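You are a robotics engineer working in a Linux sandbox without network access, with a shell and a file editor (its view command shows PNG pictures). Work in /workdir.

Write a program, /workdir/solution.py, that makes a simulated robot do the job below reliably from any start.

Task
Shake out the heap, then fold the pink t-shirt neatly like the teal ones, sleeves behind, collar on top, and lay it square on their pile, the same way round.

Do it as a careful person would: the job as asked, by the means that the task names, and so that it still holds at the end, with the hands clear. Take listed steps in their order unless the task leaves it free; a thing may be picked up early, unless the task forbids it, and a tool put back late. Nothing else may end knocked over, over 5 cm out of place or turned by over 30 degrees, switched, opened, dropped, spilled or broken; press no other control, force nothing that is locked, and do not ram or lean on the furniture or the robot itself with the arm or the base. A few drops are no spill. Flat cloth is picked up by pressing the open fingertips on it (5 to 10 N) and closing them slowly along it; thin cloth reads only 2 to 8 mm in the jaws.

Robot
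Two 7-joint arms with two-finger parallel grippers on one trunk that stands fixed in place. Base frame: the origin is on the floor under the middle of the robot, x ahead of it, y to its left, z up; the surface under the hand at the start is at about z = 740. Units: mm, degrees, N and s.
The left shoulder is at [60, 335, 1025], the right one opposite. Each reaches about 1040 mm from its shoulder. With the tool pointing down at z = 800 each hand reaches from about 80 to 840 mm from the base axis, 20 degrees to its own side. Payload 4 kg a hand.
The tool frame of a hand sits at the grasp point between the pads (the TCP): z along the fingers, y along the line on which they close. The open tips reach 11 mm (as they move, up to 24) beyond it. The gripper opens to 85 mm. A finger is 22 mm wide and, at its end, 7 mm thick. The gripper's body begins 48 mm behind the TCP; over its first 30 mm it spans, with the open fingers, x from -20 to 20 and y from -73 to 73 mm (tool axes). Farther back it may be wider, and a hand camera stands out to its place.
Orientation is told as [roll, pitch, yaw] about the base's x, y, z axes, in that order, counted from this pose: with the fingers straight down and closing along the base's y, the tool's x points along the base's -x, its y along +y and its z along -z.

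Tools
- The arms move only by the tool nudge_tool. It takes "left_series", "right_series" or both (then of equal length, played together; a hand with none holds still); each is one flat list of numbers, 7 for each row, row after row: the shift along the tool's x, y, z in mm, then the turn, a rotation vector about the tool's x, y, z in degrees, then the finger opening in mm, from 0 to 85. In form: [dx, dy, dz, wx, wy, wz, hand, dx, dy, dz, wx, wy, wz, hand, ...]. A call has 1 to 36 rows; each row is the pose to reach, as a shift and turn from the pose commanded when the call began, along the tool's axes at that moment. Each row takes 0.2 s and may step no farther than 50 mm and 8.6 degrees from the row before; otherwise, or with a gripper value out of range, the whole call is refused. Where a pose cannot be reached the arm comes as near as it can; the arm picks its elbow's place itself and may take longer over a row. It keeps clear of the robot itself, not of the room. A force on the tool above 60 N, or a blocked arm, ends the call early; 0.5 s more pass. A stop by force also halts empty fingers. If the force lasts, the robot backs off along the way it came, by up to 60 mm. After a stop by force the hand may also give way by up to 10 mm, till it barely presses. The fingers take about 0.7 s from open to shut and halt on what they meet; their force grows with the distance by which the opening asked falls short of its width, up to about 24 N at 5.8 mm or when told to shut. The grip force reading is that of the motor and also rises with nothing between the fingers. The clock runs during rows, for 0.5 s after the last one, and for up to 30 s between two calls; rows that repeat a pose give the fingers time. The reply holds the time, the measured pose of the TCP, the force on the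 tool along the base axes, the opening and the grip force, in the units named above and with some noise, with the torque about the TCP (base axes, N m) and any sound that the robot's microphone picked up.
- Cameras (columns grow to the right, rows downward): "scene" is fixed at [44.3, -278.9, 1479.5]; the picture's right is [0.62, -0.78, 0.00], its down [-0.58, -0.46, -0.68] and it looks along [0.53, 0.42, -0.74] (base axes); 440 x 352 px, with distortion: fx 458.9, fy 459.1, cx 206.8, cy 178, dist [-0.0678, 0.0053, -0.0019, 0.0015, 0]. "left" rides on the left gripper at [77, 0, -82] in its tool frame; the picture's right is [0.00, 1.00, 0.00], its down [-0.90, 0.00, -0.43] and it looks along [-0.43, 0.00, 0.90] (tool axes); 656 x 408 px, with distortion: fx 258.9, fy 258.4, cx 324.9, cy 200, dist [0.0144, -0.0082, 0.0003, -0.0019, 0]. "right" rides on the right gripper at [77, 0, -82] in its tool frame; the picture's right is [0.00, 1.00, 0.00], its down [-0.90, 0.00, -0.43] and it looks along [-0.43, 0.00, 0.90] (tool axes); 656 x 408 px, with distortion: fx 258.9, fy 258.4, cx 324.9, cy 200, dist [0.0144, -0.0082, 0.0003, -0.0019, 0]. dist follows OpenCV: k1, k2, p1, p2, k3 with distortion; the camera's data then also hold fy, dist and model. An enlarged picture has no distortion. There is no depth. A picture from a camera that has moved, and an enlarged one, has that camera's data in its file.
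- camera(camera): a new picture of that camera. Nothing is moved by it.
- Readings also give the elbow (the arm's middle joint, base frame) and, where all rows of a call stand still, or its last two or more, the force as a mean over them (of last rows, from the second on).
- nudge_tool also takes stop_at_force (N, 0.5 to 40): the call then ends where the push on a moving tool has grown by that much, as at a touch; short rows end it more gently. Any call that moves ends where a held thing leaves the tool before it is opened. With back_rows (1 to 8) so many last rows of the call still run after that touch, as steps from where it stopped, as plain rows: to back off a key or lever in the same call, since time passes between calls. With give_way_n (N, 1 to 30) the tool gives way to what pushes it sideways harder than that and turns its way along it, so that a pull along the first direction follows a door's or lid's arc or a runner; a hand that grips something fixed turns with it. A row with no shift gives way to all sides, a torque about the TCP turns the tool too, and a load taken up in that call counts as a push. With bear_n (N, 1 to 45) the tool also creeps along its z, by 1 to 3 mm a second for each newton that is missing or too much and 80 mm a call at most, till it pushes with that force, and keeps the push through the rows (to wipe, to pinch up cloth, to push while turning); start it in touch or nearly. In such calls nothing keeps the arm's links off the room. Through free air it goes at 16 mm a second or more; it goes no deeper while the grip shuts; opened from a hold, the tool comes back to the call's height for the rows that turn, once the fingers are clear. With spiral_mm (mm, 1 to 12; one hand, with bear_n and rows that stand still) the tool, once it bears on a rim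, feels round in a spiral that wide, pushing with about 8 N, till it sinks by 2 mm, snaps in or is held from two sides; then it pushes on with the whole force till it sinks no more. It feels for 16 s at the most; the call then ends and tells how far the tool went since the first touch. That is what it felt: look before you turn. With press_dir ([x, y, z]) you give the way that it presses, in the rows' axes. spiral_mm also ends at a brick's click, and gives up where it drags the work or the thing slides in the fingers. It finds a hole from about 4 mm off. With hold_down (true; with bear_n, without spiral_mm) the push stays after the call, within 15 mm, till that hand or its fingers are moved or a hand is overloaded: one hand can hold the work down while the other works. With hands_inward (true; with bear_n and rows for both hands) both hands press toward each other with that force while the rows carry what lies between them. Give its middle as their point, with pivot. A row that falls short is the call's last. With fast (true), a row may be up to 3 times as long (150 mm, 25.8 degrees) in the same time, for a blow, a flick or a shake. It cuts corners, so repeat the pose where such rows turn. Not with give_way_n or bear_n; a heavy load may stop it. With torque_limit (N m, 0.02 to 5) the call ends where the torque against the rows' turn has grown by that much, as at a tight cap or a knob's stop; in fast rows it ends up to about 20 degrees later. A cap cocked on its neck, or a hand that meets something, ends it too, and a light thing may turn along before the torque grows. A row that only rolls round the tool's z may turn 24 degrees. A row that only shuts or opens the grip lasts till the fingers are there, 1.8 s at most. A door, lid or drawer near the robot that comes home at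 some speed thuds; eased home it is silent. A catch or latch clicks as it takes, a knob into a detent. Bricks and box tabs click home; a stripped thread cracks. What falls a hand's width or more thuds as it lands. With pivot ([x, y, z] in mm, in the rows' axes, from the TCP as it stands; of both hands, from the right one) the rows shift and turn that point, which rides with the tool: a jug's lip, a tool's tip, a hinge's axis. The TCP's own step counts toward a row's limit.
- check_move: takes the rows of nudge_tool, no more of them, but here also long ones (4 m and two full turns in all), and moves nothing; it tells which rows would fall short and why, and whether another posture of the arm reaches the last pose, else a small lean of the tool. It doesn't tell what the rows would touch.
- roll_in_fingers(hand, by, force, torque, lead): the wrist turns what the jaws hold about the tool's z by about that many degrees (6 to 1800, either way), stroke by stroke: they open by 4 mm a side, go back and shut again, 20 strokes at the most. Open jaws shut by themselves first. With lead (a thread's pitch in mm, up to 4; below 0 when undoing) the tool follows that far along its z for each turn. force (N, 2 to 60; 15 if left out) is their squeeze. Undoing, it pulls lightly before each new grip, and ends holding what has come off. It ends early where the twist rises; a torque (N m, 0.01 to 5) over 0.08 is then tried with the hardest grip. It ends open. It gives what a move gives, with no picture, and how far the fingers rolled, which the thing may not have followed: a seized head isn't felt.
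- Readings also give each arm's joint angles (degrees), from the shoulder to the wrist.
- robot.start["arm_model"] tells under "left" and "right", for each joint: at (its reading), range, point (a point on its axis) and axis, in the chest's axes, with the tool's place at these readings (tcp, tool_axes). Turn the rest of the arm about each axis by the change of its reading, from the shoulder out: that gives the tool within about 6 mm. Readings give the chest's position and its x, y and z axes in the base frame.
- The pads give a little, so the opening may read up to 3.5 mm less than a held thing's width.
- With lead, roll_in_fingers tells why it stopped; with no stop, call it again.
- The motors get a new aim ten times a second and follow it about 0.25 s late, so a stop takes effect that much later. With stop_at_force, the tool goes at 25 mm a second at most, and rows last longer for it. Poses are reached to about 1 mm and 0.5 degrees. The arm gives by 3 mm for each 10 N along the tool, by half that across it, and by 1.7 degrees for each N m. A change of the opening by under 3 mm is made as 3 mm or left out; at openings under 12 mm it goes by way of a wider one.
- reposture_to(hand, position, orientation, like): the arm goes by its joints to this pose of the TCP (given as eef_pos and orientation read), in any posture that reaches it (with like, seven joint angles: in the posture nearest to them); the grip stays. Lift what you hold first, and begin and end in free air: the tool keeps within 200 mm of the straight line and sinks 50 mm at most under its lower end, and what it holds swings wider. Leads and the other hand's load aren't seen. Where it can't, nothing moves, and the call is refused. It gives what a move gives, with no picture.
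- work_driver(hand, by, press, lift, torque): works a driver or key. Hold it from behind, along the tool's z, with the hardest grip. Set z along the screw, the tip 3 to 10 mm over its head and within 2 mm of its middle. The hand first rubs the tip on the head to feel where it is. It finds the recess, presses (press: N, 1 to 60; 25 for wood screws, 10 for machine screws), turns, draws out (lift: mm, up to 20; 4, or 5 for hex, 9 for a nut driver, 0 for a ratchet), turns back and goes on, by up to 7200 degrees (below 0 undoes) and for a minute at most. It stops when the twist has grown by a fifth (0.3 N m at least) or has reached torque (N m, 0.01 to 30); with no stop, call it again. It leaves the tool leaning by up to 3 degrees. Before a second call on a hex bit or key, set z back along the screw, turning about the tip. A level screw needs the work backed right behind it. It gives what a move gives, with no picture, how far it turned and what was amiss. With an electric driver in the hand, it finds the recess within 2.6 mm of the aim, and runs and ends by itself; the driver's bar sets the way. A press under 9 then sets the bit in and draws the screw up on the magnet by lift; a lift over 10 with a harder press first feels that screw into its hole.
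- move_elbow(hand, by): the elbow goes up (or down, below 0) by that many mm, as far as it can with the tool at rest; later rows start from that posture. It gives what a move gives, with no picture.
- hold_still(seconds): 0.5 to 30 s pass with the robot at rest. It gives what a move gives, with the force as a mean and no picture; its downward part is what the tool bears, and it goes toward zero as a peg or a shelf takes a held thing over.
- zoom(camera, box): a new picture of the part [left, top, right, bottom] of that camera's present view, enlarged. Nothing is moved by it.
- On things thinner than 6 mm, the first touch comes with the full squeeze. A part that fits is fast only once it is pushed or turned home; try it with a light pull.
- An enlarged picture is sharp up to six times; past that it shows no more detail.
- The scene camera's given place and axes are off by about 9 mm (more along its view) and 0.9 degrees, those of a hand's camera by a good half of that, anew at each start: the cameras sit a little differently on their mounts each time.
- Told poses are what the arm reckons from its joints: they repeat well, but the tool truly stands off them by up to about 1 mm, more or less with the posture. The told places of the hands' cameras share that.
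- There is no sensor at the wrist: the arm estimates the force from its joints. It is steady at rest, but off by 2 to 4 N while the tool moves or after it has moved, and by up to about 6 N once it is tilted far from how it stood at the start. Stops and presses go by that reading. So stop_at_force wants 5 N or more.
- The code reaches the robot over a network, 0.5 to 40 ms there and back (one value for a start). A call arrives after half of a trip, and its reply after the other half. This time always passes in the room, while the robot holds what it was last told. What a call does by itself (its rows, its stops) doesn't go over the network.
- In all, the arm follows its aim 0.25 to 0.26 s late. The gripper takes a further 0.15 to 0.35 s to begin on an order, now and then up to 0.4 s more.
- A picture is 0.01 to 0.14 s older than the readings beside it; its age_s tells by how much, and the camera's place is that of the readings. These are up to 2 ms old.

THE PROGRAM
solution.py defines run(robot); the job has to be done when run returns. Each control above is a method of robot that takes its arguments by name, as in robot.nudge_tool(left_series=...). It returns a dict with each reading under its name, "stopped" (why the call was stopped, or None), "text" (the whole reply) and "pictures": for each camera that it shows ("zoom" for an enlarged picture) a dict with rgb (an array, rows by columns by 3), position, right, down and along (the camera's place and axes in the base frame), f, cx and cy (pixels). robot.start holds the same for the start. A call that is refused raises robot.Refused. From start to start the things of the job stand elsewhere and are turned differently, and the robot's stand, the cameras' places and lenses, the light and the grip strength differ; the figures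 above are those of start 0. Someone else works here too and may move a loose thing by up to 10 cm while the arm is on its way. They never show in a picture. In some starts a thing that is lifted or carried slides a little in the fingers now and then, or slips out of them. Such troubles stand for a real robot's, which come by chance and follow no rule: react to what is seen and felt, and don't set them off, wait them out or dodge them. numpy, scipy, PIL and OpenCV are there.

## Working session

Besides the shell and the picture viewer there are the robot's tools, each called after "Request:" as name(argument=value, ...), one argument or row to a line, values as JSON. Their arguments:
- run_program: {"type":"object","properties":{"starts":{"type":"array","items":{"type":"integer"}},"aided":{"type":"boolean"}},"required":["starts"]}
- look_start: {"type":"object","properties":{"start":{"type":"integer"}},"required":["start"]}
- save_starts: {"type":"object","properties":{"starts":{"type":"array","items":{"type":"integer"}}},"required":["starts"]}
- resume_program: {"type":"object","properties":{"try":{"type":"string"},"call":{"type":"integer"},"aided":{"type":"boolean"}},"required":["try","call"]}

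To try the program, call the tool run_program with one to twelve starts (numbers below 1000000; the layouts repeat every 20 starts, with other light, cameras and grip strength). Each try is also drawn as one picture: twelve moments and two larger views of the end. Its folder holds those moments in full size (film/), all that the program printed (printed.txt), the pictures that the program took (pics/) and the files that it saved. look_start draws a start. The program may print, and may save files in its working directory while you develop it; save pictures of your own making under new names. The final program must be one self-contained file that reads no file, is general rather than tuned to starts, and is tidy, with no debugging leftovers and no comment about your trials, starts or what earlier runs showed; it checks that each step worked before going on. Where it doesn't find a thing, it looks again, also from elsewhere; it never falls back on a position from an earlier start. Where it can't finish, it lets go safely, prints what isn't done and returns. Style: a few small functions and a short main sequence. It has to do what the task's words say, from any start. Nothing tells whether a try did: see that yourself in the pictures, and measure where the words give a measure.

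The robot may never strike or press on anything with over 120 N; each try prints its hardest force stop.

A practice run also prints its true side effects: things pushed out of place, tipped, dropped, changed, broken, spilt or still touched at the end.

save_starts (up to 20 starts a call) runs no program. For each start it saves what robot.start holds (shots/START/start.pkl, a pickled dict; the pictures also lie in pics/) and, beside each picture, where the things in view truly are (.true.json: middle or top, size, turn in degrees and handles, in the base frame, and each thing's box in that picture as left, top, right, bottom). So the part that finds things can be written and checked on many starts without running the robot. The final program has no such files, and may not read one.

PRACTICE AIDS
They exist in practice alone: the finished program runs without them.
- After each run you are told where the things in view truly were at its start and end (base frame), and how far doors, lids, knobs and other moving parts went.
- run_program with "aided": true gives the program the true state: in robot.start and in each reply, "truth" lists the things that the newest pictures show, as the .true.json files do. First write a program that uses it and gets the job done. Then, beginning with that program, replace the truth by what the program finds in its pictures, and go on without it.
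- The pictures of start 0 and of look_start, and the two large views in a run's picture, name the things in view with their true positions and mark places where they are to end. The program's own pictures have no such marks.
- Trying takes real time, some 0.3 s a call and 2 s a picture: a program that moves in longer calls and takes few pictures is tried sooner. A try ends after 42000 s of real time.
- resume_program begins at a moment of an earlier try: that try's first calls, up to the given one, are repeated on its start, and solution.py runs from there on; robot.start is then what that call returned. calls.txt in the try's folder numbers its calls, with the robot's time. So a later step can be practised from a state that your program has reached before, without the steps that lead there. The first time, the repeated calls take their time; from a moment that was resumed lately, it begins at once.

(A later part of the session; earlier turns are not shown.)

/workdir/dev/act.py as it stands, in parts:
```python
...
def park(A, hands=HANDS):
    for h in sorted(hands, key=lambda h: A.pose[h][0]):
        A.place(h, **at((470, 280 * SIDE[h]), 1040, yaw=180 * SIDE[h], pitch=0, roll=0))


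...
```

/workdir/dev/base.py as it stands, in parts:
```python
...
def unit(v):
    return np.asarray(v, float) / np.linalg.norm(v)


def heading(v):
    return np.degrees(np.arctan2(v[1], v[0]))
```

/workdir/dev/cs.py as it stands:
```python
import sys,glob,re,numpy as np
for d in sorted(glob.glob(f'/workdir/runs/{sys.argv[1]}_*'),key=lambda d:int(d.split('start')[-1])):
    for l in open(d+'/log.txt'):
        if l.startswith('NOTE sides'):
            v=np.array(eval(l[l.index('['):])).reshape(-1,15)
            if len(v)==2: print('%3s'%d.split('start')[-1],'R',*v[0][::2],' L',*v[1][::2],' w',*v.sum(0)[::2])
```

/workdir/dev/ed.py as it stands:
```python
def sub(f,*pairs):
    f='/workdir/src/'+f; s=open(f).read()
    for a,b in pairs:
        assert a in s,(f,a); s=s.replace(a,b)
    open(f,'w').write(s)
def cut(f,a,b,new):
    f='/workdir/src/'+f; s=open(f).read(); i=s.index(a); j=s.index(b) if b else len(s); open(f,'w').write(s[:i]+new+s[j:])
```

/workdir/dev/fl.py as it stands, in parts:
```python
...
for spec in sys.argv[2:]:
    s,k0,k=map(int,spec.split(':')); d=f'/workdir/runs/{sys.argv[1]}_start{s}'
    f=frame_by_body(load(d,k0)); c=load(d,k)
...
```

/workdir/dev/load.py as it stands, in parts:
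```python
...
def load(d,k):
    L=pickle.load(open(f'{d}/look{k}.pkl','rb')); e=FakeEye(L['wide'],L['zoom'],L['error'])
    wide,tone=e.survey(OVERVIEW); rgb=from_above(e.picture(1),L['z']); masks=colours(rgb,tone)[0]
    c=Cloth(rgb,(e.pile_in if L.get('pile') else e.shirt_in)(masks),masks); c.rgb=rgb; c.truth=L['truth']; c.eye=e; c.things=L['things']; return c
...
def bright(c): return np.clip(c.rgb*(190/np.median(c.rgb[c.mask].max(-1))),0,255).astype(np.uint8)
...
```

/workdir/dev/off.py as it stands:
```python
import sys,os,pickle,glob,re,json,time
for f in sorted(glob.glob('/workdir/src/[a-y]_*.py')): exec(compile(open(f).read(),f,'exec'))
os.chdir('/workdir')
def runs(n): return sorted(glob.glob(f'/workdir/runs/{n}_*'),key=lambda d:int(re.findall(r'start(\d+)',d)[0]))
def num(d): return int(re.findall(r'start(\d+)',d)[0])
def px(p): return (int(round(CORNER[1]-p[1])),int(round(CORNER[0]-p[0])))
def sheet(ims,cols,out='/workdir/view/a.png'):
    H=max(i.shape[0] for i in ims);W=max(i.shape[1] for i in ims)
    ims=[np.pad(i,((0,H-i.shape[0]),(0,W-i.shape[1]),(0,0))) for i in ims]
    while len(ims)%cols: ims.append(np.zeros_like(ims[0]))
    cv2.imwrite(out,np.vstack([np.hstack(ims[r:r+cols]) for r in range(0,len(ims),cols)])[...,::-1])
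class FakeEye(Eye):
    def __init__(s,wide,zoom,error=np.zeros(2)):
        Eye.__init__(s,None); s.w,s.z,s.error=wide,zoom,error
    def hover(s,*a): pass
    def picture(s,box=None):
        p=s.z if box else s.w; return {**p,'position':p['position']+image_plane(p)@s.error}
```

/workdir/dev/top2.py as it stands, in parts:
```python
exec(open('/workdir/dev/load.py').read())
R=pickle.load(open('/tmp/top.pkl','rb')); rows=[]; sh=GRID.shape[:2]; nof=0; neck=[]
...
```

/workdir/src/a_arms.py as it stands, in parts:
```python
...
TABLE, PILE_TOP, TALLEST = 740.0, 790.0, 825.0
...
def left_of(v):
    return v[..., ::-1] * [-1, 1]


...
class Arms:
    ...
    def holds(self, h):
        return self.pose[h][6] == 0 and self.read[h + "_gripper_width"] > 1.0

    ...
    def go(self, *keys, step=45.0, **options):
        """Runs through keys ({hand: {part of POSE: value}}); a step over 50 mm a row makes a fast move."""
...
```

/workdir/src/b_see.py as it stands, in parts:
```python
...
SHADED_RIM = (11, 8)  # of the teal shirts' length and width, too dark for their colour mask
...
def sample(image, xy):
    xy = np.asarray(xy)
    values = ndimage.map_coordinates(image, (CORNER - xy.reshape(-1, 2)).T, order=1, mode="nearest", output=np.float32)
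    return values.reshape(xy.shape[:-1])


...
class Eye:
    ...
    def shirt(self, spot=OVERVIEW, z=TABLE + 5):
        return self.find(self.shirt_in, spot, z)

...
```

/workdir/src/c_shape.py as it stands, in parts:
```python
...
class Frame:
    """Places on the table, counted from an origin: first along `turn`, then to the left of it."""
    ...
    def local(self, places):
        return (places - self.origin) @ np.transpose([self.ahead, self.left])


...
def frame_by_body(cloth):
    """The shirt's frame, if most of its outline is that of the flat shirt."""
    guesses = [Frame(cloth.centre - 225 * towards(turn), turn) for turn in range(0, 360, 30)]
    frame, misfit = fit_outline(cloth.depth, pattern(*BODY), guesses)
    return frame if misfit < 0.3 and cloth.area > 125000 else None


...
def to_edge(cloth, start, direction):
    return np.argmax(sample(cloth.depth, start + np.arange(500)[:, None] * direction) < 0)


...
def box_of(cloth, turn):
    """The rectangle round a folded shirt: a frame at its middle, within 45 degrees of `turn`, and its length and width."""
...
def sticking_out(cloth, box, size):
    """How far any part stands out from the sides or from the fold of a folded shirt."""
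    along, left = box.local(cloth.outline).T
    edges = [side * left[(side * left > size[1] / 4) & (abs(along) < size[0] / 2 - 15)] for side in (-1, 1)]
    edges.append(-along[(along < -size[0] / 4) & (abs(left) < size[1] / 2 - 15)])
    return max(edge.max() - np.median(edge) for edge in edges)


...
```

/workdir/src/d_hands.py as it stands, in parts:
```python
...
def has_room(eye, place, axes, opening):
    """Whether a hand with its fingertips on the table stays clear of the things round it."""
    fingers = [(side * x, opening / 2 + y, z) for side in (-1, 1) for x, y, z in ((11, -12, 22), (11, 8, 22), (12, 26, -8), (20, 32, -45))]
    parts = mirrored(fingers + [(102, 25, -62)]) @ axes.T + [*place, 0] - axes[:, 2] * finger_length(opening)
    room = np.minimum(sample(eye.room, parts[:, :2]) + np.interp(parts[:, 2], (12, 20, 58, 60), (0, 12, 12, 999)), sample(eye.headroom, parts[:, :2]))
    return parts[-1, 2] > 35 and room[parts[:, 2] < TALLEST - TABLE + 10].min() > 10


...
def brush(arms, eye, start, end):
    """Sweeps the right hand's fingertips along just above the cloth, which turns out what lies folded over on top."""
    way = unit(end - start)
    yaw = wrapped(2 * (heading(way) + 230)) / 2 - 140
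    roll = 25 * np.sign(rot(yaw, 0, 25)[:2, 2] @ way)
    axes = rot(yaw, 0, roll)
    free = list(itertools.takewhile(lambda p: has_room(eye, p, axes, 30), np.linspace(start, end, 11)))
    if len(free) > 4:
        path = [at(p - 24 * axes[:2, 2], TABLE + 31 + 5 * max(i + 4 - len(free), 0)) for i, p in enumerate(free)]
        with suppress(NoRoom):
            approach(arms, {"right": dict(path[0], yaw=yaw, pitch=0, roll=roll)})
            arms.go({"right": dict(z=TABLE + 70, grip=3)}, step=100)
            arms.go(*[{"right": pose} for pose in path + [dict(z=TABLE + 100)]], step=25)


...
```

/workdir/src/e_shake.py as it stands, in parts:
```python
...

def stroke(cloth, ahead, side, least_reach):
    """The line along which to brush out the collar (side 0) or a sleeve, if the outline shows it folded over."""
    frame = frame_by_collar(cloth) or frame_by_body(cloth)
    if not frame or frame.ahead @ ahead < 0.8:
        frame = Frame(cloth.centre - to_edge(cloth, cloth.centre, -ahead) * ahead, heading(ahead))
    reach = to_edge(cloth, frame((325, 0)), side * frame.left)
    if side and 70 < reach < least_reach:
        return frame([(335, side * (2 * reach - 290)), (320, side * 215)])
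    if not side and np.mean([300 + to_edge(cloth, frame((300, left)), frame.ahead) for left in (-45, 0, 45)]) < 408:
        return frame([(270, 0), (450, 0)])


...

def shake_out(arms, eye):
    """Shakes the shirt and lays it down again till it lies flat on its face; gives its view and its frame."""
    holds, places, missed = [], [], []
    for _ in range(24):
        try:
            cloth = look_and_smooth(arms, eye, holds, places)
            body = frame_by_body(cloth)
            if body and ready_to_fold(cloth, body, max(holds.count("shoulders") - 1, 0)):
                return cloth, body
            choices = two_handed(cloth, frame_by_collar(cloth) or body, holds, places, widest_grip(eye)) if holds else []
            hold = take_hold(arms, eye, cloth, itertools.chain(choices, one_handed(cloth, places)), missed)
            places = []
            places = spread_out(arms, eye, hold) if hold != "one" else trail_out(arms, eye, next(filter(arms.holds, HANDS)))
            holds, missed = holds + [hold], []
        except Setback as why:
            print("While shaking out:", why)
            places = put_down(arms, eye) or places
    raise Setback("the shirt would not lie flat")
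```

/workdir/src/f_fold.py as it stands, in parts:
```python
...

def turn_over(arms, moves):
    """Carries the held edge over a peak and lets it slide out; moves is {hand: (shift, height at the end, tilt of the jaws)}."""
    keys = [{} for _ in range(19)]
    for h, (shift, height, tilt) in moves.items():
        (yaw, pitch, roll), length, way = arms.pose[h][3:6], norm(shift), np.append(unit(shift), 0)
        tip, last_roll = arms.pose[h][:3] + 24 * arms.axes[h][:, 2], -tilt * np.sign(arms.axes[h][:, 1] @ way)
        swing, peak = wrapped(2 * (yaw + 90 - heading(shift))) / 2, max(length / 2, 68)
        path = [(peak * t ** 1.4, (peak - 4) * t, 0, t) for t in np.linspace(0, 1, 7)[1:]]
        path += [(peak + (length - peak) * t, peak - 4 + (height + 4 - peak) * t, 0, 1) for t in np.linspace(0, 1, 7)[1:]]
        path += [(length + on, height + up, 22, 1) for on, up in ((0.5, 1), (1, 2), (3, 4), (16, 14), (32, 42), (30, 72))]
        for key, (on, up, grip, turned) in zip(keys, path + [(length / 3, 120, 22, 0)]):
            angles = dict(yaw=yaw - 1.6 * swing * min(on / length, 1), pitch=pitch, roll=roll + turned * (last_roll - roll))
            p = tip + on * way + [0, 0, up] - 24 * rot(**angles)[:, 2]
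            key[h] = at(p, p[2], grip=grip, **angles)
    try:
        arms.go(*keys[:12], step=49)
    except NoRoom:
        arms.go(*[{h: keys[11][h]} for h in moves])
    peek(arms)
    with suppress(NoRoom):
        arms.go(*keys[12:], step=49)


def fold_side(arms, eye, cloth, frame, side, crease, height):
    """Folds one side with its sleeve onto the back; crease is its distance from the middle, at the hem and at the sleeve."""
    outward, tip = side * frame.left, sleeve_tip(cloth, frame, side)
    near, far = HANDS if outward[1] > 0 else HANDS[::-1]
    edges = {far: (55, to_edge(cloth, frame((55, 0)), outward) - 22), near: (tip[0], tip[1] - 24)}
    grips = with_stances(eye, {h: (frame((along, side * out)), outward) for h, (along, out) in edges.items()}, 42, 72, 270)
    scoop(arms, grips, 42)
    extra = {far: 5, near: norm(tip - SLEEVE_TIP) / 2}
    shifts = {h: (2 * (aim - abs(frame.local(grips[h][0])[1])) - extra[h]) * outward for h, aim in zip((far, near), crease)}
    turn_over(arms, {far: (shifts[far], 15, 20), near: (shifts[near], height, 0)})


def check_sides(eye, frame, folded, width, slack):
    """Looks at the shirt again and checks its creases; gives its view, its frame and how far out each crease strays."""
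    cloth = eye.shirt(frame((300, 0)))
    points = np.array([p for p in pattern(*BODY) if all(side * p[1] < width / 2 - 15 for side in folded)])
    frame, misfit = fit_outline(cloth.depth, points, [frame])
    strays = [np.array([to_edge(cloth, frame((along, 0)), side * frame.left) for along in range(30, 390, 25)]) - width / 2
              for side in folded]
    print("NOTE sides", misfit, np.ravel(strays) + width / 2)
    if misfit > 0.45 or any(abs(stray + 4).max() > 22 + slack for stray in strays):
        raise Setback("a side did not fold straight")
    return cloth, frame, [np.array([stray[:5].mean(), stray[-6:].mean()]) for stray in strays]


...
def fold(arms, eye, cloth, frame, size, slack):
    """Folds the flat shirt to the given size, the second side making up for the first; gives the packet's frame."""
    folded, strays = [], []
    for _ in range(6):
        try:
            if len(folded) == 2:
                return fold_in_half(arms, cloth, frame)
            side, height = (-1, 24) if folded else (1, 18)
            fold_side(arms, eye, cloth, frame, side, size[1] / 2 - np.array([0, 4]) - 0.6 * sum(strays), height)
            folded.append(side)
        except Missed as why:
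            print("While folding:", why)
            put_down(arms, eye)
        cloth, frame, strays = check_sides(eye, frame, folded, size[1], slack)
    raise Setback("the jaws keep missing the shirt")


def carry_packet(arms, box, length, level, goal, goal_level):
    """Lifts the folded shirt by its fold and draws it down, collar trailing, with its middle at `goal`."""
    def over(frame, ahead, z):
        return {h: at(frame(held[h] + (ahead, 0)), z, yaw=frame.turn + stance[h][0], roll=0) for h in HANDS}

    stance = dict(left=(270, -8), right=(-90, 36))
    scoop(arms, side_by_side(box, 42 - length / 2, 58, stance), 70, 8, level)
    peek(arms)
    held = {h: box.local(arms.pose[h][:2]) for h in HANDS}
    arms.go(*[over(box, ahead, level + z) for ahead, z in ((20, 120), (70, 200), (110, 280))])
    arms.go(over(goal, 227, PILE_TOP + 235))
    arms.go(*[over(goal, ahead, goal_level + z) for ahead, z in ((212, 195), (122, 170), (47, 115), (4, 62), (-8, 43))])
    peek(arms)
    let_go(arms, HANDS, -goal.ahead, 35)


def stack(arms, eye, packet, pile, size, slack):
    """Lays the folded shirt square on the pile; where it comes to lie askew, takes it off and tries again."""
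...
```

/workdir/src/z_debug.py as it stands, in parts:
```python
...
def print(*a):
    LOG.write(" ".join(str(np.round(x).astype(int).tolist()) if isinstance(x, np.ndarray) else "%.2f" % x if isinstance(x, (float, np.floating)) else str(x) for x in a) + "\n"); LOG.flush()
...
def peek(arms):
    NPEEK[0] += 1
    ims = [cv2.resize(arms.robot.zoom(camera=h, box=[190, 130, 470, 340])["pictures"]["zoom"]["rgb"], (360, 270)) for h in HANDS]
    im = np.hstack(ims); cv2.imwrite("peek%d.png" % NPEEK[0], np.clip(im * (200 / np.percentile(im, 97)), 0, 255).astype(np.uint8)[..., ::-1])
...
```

```bash
cd /workdir && cat > dev/pv.py <<'E'
# pv.py RUN start:look ... : packets upright
exec(open('/workdir/dev/load.py').read())
ims=[]; S=float(os.environ.get('S',1.15))
for a in sys.argv[2:]:
    s,k=map(int,a.split(':')); c=load(f'/workdir/runs/{sys.argv[1]}_start{s}',k); top=[v for n,v in c.things.items() if n.endswith('1')]
    on=top and norm(c.centre-top[0]['centre'][:2])<80
    f=Frame(top[0]['centre'][:2],top[0]['yaw']+90) if on else box_of(c,0)[0]; g=np.stack(np.meshgrid(np.arange(150,-150,-S),np.arange(150,-150,-S),indexing='ij'),-1)
    b=bright(c); im=np.stack([sample(b[...,i],f(g)) for i in range(3)],-1).astype(np.uint8).copy()
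    P=lambda a,l:(int((150-l)/S),int((150-a)/S))
    if on: cv2.rectangle(im,P(114.5,94.5),P(-114.5,-94.5),(255,255,0),1)
    cv2.putText(im,a,(2,14),0,.5,(255,255,255),1); ims.append(im)
sheet(ims,int(os.environ.get('N',6)))
E
python3 dev/pv.py 034 20:20 20:21 20:23 20:24 21:26 21:27 21:29 21:39 21:40 27:15 27:16 27:31 31:12 31:13 26:16 26:17 24:18 24:19 38:20 38:21 39:17 39:18 23:13 23:14; python3 dev/cs.py 034; awk '/^LOOK 20 /,/^LOOK 21 /' runs/034_start20/log.txt | cut -c1-200 | head -14
```

```text
 20 R 84 93 96 98 98 96 95 95  L 97 96 94 90 85 82 81 82  w 181 189 190 188 183 178 176 177
 21 R 82 85 87 88 88 90 87 93  L 110 109 108 105 102 99 99 98  w 192 194 195 193 190 189 186 191
 21 R 84 88 90 93 93 95 95 93  L 109 109 108 104 101 97 97 98  w 193 197 198 197 194 192 192 191
 23 R 85 84 84 84 82 79 79 79  L 106 107 107 106 104 102 104 104  w 191 191 191 190 186 181 183 183
 24 R 83 82 83 82 82 83 83 85  L 99 99 98 96 94 92 93 92  w 182 181 181 178 176 175 176 177
 25 R 95 97 97 97 98 93 92 90  L 92 91 88 90 90 92 96 95  w 187 188 185 187 188 185 188 185
 26 R 93 91 89 88 87 88 88 85  L 85 89 89 89 87 86 92 95  w 178 180 178 177 174 174 180 180
 27 R 94 96 94 93 92 91 91 92  L 99 99 98 97 100 98 101 99  w 193 195 192 190 192 189 192 191
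 27 R 96 96 92 92 92 91 90 88  L 97 98 99 99 98 97 98 98  w 193 194 191 191 190 188 188 186
 28 R 80 82 86 87 88 86 85 81  L 95 88 93 94 91 88 86 82  w 175 170 179 181 179 174 171 163
 31 R 81 83 84 85 85 86 86 83  L 100 100 103 102 100 99 98 99  w 181 183 187 187 185 185 184 182
 32 R 76 80 82 85 87 87 90 91  L 104 101 102 102 100 99 99 99  w 180 181 184 187 187 186 189 190
 38 R 85 87 89 90 90 87 86 85  L 110 106 103 101 98 95 95 94  w 195 193 192 191 188 182 181 179
 39 R 84 83 86 94 96 94 92 88  L 93 98 99 96 94 90 93 94  w 177 181 185 190 190 184 185 182
LOOK 20 area 39 motif 2201 open 0.27 [[743, 46, 752], [739, -13, 748], [691, 57, 764], [648, 79, 751], [770, 25, 742]] [[561, 94], [572, -91], [778, -64], [772, 89]] 781.00
NOTE packet [669, 8] 5.18 [224, 188] [232, 191] 4.31 0.94
SCOOP left [594, 60] -174 [275, -8] right [604, -56] -174 [-85, 36]
  #305 rep t758+4.0 real7  l[470, 430, 1040] w85.3 F[1, 2, 0] e360 q7=14
  #306 rep t764+6.7 real13  r[569, -66, 930] w21.6 F[-1, 0, -2] e-298 q7=112
  #307 rep t772+7.4 real13  l[557, 58, 930] w85.3 F[1, 2, 1] e229 q7=-119
  #308 nud t773+1.5 real3  l[557, 58, 865] w69.9 F[1, 0, 1] e217 q7=-118 r[569, -66, 864] w70.5 F[0, 1, -2] e-303 q7=120
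  #309 nud t776+2.8 real81  l[590, 61, 771] w7.6 F[-1, 0, 6] e205 q7=-117 r[603, -68, 772] w7.6 F[-3, 2, 7] e-307 q7=128
  #312 nud t778+2.2 real91  l[700, 72, 1020] w7.3 F[0, -1, -1] e233 q7=-113 r[713, -60, 1018] w6.8 F[0, 2, -3] e-286 q7=89
  #313 nud t781+3.1 real101  l[552, 404, 1025] w7.3 F[2, 1, 0] e384 q7=-79 r[562, 271, 1025] w6.8 F[-1, 2, -2] e-108 q7=61
  #314 nud t785+3.4 real139  l[318, 388, 833] w7.3 F[1, -1, 2] e393 q7=-61 r[327, 256, 833] w6.8 F[-1, 0, -1] e-114 q7=87
  #317 nud t787+2.0 real53  l[282, 386, 923] w35.1 F[0, 1, 1] e340 q7=-63 r[292, 253, 923] w34.8 F[0, 1, -3] e-136 q7=73
  #318 nud t788+0.9 real2  r[292, 129, 960] w34.8 F[-1, 0, -2] e-235 q7=86
  #319 nud t789+1.3 real3  l[283, 386, 960] w35.1 F[1, 1, 0] e339 q7=-19
```

View /workdir/view/a.png

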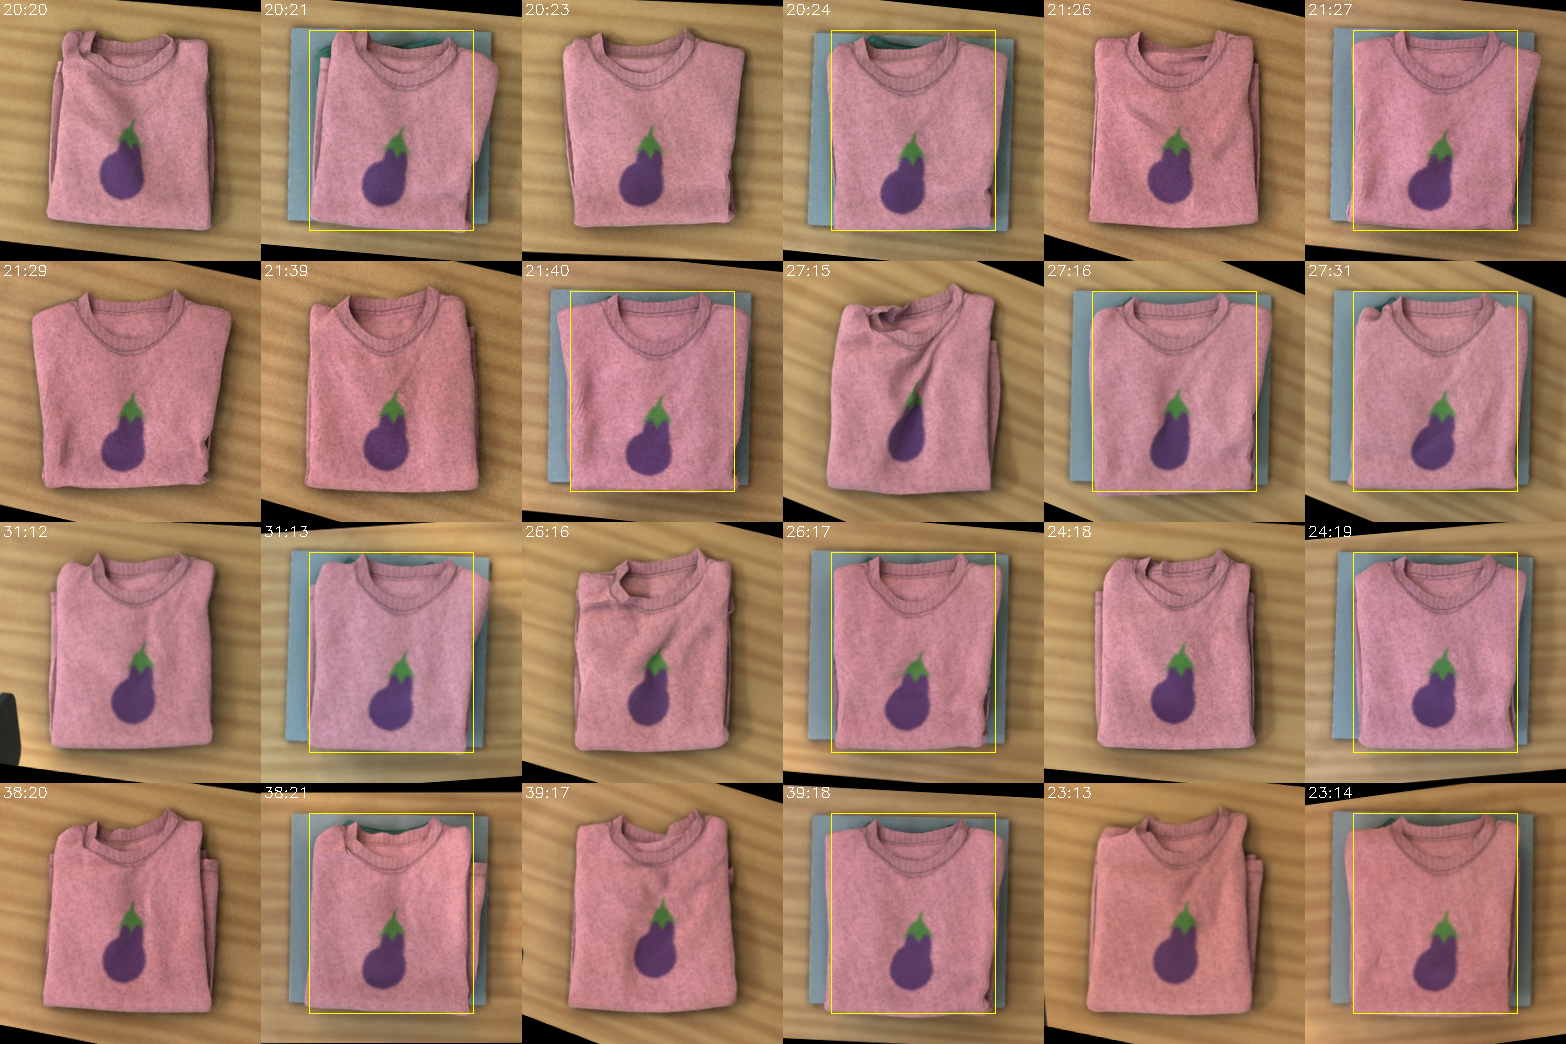

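```bash
cd /workdir && cat > dev/br.py <<'E'
import cv2,numpy as np,re,glob,sys
ims=[]
for d in sorted(glob.glob(f'/workdir/runs/{sys.argv[1]}_*'),key=lambda d:int(d.split('start')[-1])):
    k=0
    for l in open(d+'/log.txt'):
        if m:=re.match(r'LOOK (\d+)',l): k=int(m[1])
        if l.startswith('NOTE br'):
            im=cv2.resize(np.vstack([cv2.imread(f'{d}/look{j}.png')[380:660,400:920] for j in (k,k+1)]),None,fx=.43,fy=.43,interpolation=cv2.INTER_AREA); cv2.putText(im,f'{d.split("start")[-1]}:{k}',(2,14),0,.5,(255,255,255),1); ims.append(im)
while len(ims)%7: ims.append(np.zeros_like(ims[0]))
cv2.imwrite('/workdir/view/a.png',np.vstack([np.hstack(ims[i:i+7]) for i in range(0,len(ims),7)]))
E
python3 dev/br.py 034; awk '/^LOOK 12 /,/^LOOK 13 /' runs/034_start21/log.txt | cut -c1-330 | head -16; grep -h "STOP\|REFUSED\|out of reach" runs/034_*/log.txt | grep -v "changed by as much" | sed 's/.*real[0-9]* //' | cut -c1-200 | head -20
```

```text
LOOK 12 area 150 motif 0 open 0.97 [[690, 102, 752], [746, -211, 748], [439, -351, 743], [359, 103, 745], [308, -137, 743]] [[324, 72], [439, -351], [746, -211], [690, 102]] 763.00
SCOOP left [697, -201] -78 [171, 36] right [451, -334] -78 [-169, 12]
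  #195 rep t492+5.3 real7  l[470, 430, 1040] w85.2 F[-2, 0, 0] e360 q7=14
  #196 rep t496+4.7 real8  l[682, -219, 930] w85.2 F[-2, 0, -1] e48 q7=-50
  #197 rep t499+2.6 real4  r[451, -356, 930] w24.5 F[3, -1, -2] e-349 q7=21
  #198 nud t501+2.0 real3  l[681, -220, 864] w42.0 F[-1, 1, 0] e38 q7=-54 r[450, -356, 865] w42.5 F[2, -1, 0] e-357 q7=23
  #199 nud t504+2.5 real56  l[684, -201, 768] w4.1 F[-2, -1, 5] e25 q7=-61 r[448, -336, 768] w2.9 F[2, -3, 9] e-362 q7=23
  #200 nud t508+4.3 real135  right hand out of reach, approached as far as the arm can: row 9 (row 9: the arm would meet the other arm; short by 19.0 mm and 0.0 degrees) l[666, -118, 802] w2.4 F[-1, 0, 0] e92 q7=-114 r[410, -156, 849] w2.9 F[1, 0, 0] e-235 q7=-14
  #201 nud t510+2.1 real55  right hand out of reach, approached as far as the arm can: row 2 (row 2: the arm would meet the other arm; short by 35.0 mm and 0.0 degrees) l[664, -106, 778] w2.4 F[-2, 1, 0] e140 q7=-128 r[410, -156, 849] w2.9 F[1, 0, 0] e-235 q7=-14
Setback: a hand did not arrive
  #202 nud t511+0.7 real20  l[664, -106, 778] w2.4 F[-2, 1, 0] e140 q7=-128 r[410, -156, 849] w2.9 F[1, 0, 0] e-235 q7=-14
  #203 nud t512+1.5 real26  l[664, -106, 778] w29.5 F[-2, 1, 0] e140 q7=-128 r[410, -156, 849] w29.5 F[1, 0, 0] e-235 q7=-14
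  #204 nud t513+0.7 real10  left hand out of reach, approached as far as the arm can: row 1 (row 1: the arm would meet the other arm; short by 102.0 mm and 0.0 degrees) l[664, -106, 778] w29.5 F[-2, 1, 0] e140 q7=-128
  #205 nud t514+1.1 real17  r[410, -281, 960] w29.5 F[3, -2, 1] e-322 q7=8
  #206 nud t516+2.0 real15  l[664, 59, 960] w29.5 F[-2, 0, 1] e302 q7=-105
  #207 rep t518+2.3 real3  r[471, -290, 1040] w29.5 F[2, 0, -1] e-325 q7=-5
 right hand out of reach, approached as far as the arm can: row 9 (row 9: the arm would meet the other arm; short by 19.0 mm and 0.0 degrees) l[666, -118, 802] w2.4 F[-1, 0, 0] e92 q7=-114 r[410, -156
 right hand out of reach, approached as far as the arm can: row 2 (row 2: the arm would meet the other arm; short by 35.0 mm and 0.0 degrees) l[664, -106, 778] w2.4 F[-2, 1, 0] e140 q7=-128 r[410, -15
 left hand out of reach, approached as far as the arm can: row 1 (row 1: the arm would meet the other arm; short by 102.0 mm and 0.0 degrees) l[664, -106, 778] w29.5 F[-2, 1, 0] e140 q7=-128
  #151 reposture_to REFUSED it found no way there; nothing moved
 left hand out of reach, approached as far as the arm can: row 8 (row 8: the arm would meet the other arm; short by 21.0 mm and 1.0 degrees) l[419, -92, 866] w22.4 F[0, 1, 0] e64 q7=-58 r[630, 39, 866
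  #51 reposture_to REFUSED it found no way there; nothing moved
 left hand out of reach, approached as far as the arm can: row 10 (row 10: the arm would meet the other arm; short by 13.0 mm and 0.0 degrees) l[383, -39, 881] w21.6 F[-2, -1, -1] e110 q7=-51 r[626, 3
```

View /workdir/view/a.png

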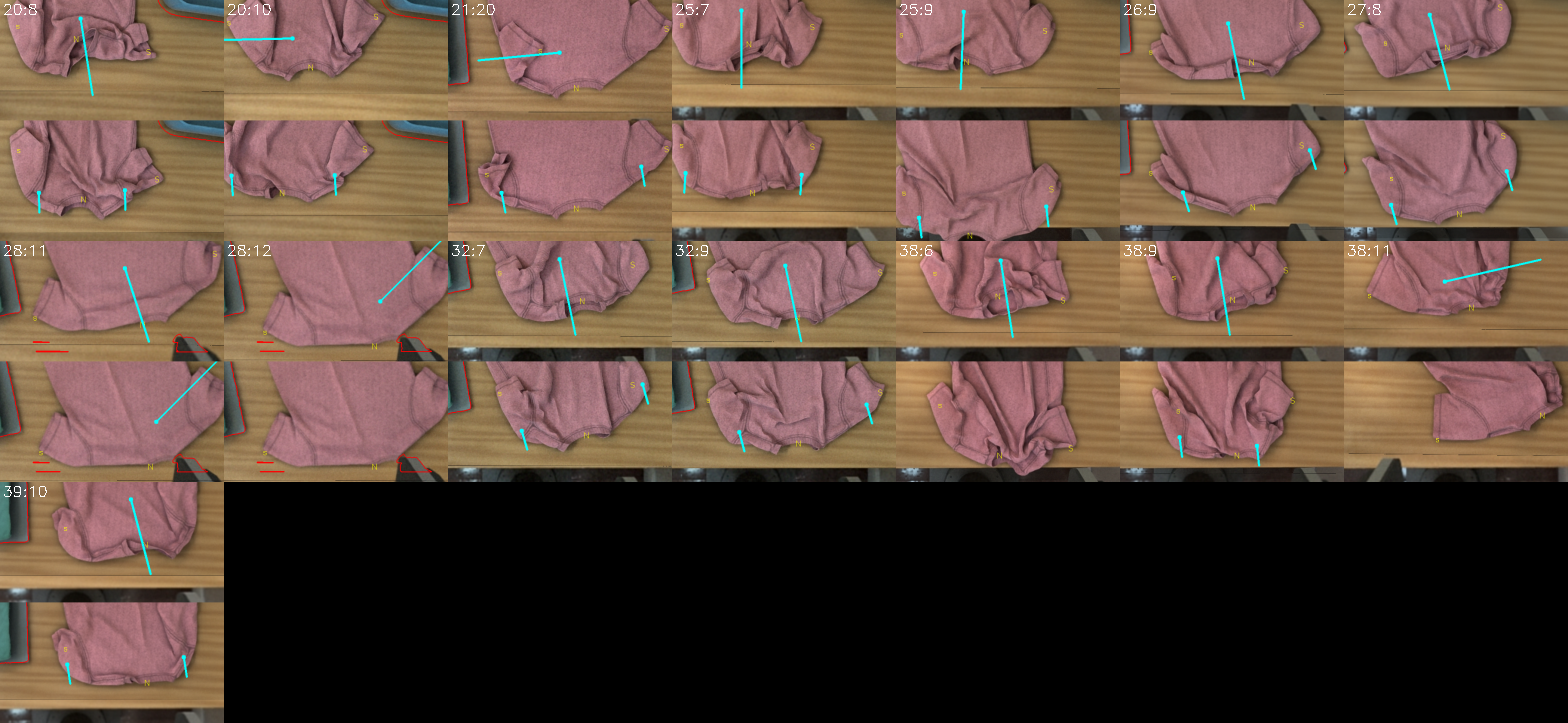

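```bash
cd /workdir && cp -r src /tmp/src_034 && python3 - <<'E'
exec(open('/workdir/dev/ed.py').read())
sub('d_hands.py',('''    free = list(itertools.takewhile(lambda p: has_room(eye, p, axes, 30), np.linspace(start, end, 11)))
''','''    free = list(itertools.takewhile(lambda p: p[0] > eye.near_edge + 30 and has_room(eye, p, axes, 30), np.linspace(start, end, 11)))
'''))
cut('e_shake.py','def stroke(','def shake_out(','''def strokes(cloth, ahead, just_flipped):
    """Lines along which to brush out what seems folded over: the collar after the shirt is flipped, later the sleeves."""
    frame = frame_by_body(cloth)
    if not frame or frame.ahead @ ahead < 0.9:
        frame = Frame(cloth.centre - to_edge(cloth, cloth.centre, -ahead) * ahead, heading(ahead))
    if just_flipped:
        length = np.mean([300 + to_edge(cloth, frame((300, left)), frame.ahead) for left in (-45, 0, 45)])
        return [frame([(280, 0), (445, 0)])] if length < 405 and cloth.area > 112500 else []
    reaches = {side: to_edge(cloth, frame((325, 0)), side * frame.left) for side in (-1, 1)}
    return [frame([(335, side * (2 * reach - 290)), (320, side * 215)])
            for side, reach in reaches.items() if 70 < reach < 163 and cloth.area > 122000]


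def look_and_smooth(arms, eye, holds, places):
    """Looks at the shirt; where it was just laid on its face by the shoulders, brushes it out first if need be."""
    cloth = eye.shirt()
    if holds[-1:] == ["shoulders"] and len(places) == 2 and not cloth.face_up:
        for line in strokes(cloth, unit(left_of(places[0] - places[1])), holds[-2] != "shoulders"):
            brush(arms, eye, *line)
            cloth = eye.shirt()
    return cloth


''')
cut('f_fold.py','''    try:
        arms.go(*keys[:12]''','def fold_side','''    try:
        arms.go(*keys[:12], step=49)
    except NoRoom:
        first, second = moves
        arms.go({second: keys[5][second]})
        arms.go(*[{first: key[first]} for key in keys[11:-1]], step=49)
        park(arms, [first])
        keys = [{second: key[second]} for key in keys]
        arms.go(*keys[6:12], step=49)
    with suppress(NoRoom):
        arms.go(*keys[12:], step=49)


''')
sub('f_fold.py',("size[1] / 2 - np.array([0, 4]) - 0.6 * sum(strays)","size[1] / 2 - SPRING_BACK - 0.5 * sum(strays)"),
 ("[np.array([stray[:5].mean(), stray[-6:].mean()]) for stray in strays]","[SPRING_BACK + [stray[:5].mean(), stray[-6:].mean()] for stray in strays]"),
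 ("abs(stray + 4).max()","abs(stray + 6).max()"),
 ("def turn_over(","SPRING_BACK = np.array([2, 7])  # how far a side's crease opens again as the shirt is carried, at the hem and at the sleeve\n\n\ndef turn_over("),
 ('''    """Carries the held edge over a peak and lets it slide out; moves is {hand: (shift, height at the end, tilt of the jaws)}."""''',
  '''    """Carries the held edge over a peak and lets it slide out, one hand after the other if the arms come too close.

    moves is {hand: (shift, height at the end, tilt of the jaws)}.
    """'''),
 ("((212, 195), (122, 170), (47, 115), (4, 62), (-8, 43))","((215, 195), (125, 170), (50, 115), (7, 62), (-5, 43))"),("over(goal, 227, PILE_TOP + 235)","over(goal, 230, PILE_TOP + 245)"),
 ("    peek(arms)\n",""))
E
python3 - <<'E'
import sys; sys.argv=['x']
exec(open('/workdir/dev/load.py').read())
for run in ('030','034'):
  for d in runs(run):
    k=0
    for l in open(d+'/log.txt'):
        if m:=re.match(r'LOOK (\d+)',l): k=int(m[1])
        if l.startswith('NOTE packet'):
            t=float(l.split(']')[1].split()[0]); c=load(d,k)
            if c.truth['centre'][2]<790: continue
            b,s=box_of(c,t); pc=load(d,k-2); p,size=box_of(pc,t); size+=SHADED_RIM
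            top=[v for n,v in c.things.items() if n.endswith('1')][0]; f=Frame(top['centre'][:2],top['yaw']+90)
            along,left=b.local(c.outline).T; st=[]
            for side in (1,-1):
                m=(side*left>s[1]/4)&(abs(along)<s[0]/2-25); e=side*left[m]; st.append(e.max()-np.median(e[along[m]>s[0]/4]))
            print(run,num(d),k,s.round(),size.round(),'so %.0f'%sticking_out(c,b,s),'step',np.round(st),'beyond meas',(abs(p.local(c.outline)).max(0)-size/2).round(),'true',(abs(f.local(c.outline)).max(0)-[114.5,94.5]).round(),'pile err',f.local(p.origin).round())
E
```

```text
030 2 19 [214. 197.] [229. 189.] so 8 step [1. 1.] beyond meas [6. 7.] true [7. 8.] pile err [1. 2.]
030 9 22 [216. 188.] [224. 186.] so 10 step [1. 1.] beyond meas [9. 6.] true [7. 3.] pile err [-0.  2.]
030 10 15 [213. 191.] [225. 186.] so 3 step [1. 1.] beyond meas [ 7. 12.] true [ 3. 10.] pile err [-2. -0.]
030 13 21 [219. 193.] [229. 190.] so 5 step [1. 1.] beyond meas [12.  6.] true [10.  6.] pile err [-1.  2.]
030 14 16 [218. 198.] [231. 191.] so 7 step [2. 2.] beyond meas [11. 10.] true [ 9. 10.] pile err [-2.  1.]
030 15 17 [213. 196.] [225. 187.] so 11 step [1. 2.] beyond meas [ 9. 16.] true [ 8. 14.] pile err [-0. -1.]
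030 16 22 [217. 201.] [230. 190.] so 8 step [0. 2.] beyond meas [11. 11.] true [12.  9.] pile err [-1. -0.]
030 17 18 [209. 184.] [226. 186.] so 7 step [1. 0.] beyond meas [5. 3.] true [3. 1.] pile err [-1.  0.]
034 20 21 [223. 200.] [232. 192.] so 9 step [1. 1.] beyond meas [ 3. 26.] true [ 4. 28.] pile err [-1.  0.]
034 20 24 [222. 202.] [232. 191.] so 8 step [1. 1.] beyond meas [-0. 11.] true [ 3. 13.] pile err [-2.  0.]
034 21 27 [225. 210.] [232. 192.] so 11 step [2. 2.] beyond meas [ 2. 24.] true [ 3. 26.] pile err [-2.  2.]
034 21 40 [224. 213.] [232. 192.] so 13 step [3. 2.] beyond meas [-0. 16.] true [ 2. 17.] pile err [-1.  1.]
034 23 14 [227. 196.] [231. 191.] so 6 step [1. 2.] beyond meas [3. 7.] true [ 5. 10.] pile err [-1.  2.]
034 24 19 [218. 192.] [226. 186.] so 10 step [1. 2.] beyond meas [ 0. 11.] true [-2.  9.] pile err [-1.  0.]
034 25 17 [219. 200.] [229. 189.] so 7 step [7. 1.] beyond meas [-0. 11.] true [ 2. 11.] pile err [-2.  1.]
034 26 17 [221. 188.] [227. 188.] so 10 step [1. 2.] beyond meas [ 1. 10.] true [0. 7.] pile err [1. 3.]
034 27 16 [228. 204.] [229. 190.] so 14 step [1. 1.] beyond meas [ 4. 20.] true [ 7. 17.] pile err [-1.  2.]
034 27 31 [221. 197.] [229. 189.] so 6 step [3. 1.] beyond meas [-0. 14.] true [-0. 11.] pile err [-1.  2.]
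034 28 21 [221. 185.] [225. 186.] so 6 step [8. 7.] beyond meas [7. 5.] true [5. 6.] pile err [0. 2.]
034 31 13 [222. 200.] [229. 190.] so 12 step [1. 1.] beyond meas [ 0. 19.] true [ 4. 19.] pile err [-1.  3.]
034 32 20 [222. 193.] [229. 189.] so 6 step [1. 1.] beyond meas [1. 8.] true [-0.  9.] pile err [-2.  1.]
034 38 21 [217. 199.] [227. 189.] so 8 step [ 5. 13.] beyond meas [ 1. 15.] true [ 4. 16.] pile err [-1.  1.]
034 39 18 [221. 201.] [227. 188.] so 5 step [1. 0.] beyond meas [ 4. 11.] true [ 5. 10.] pile err [-3.  3.]
```

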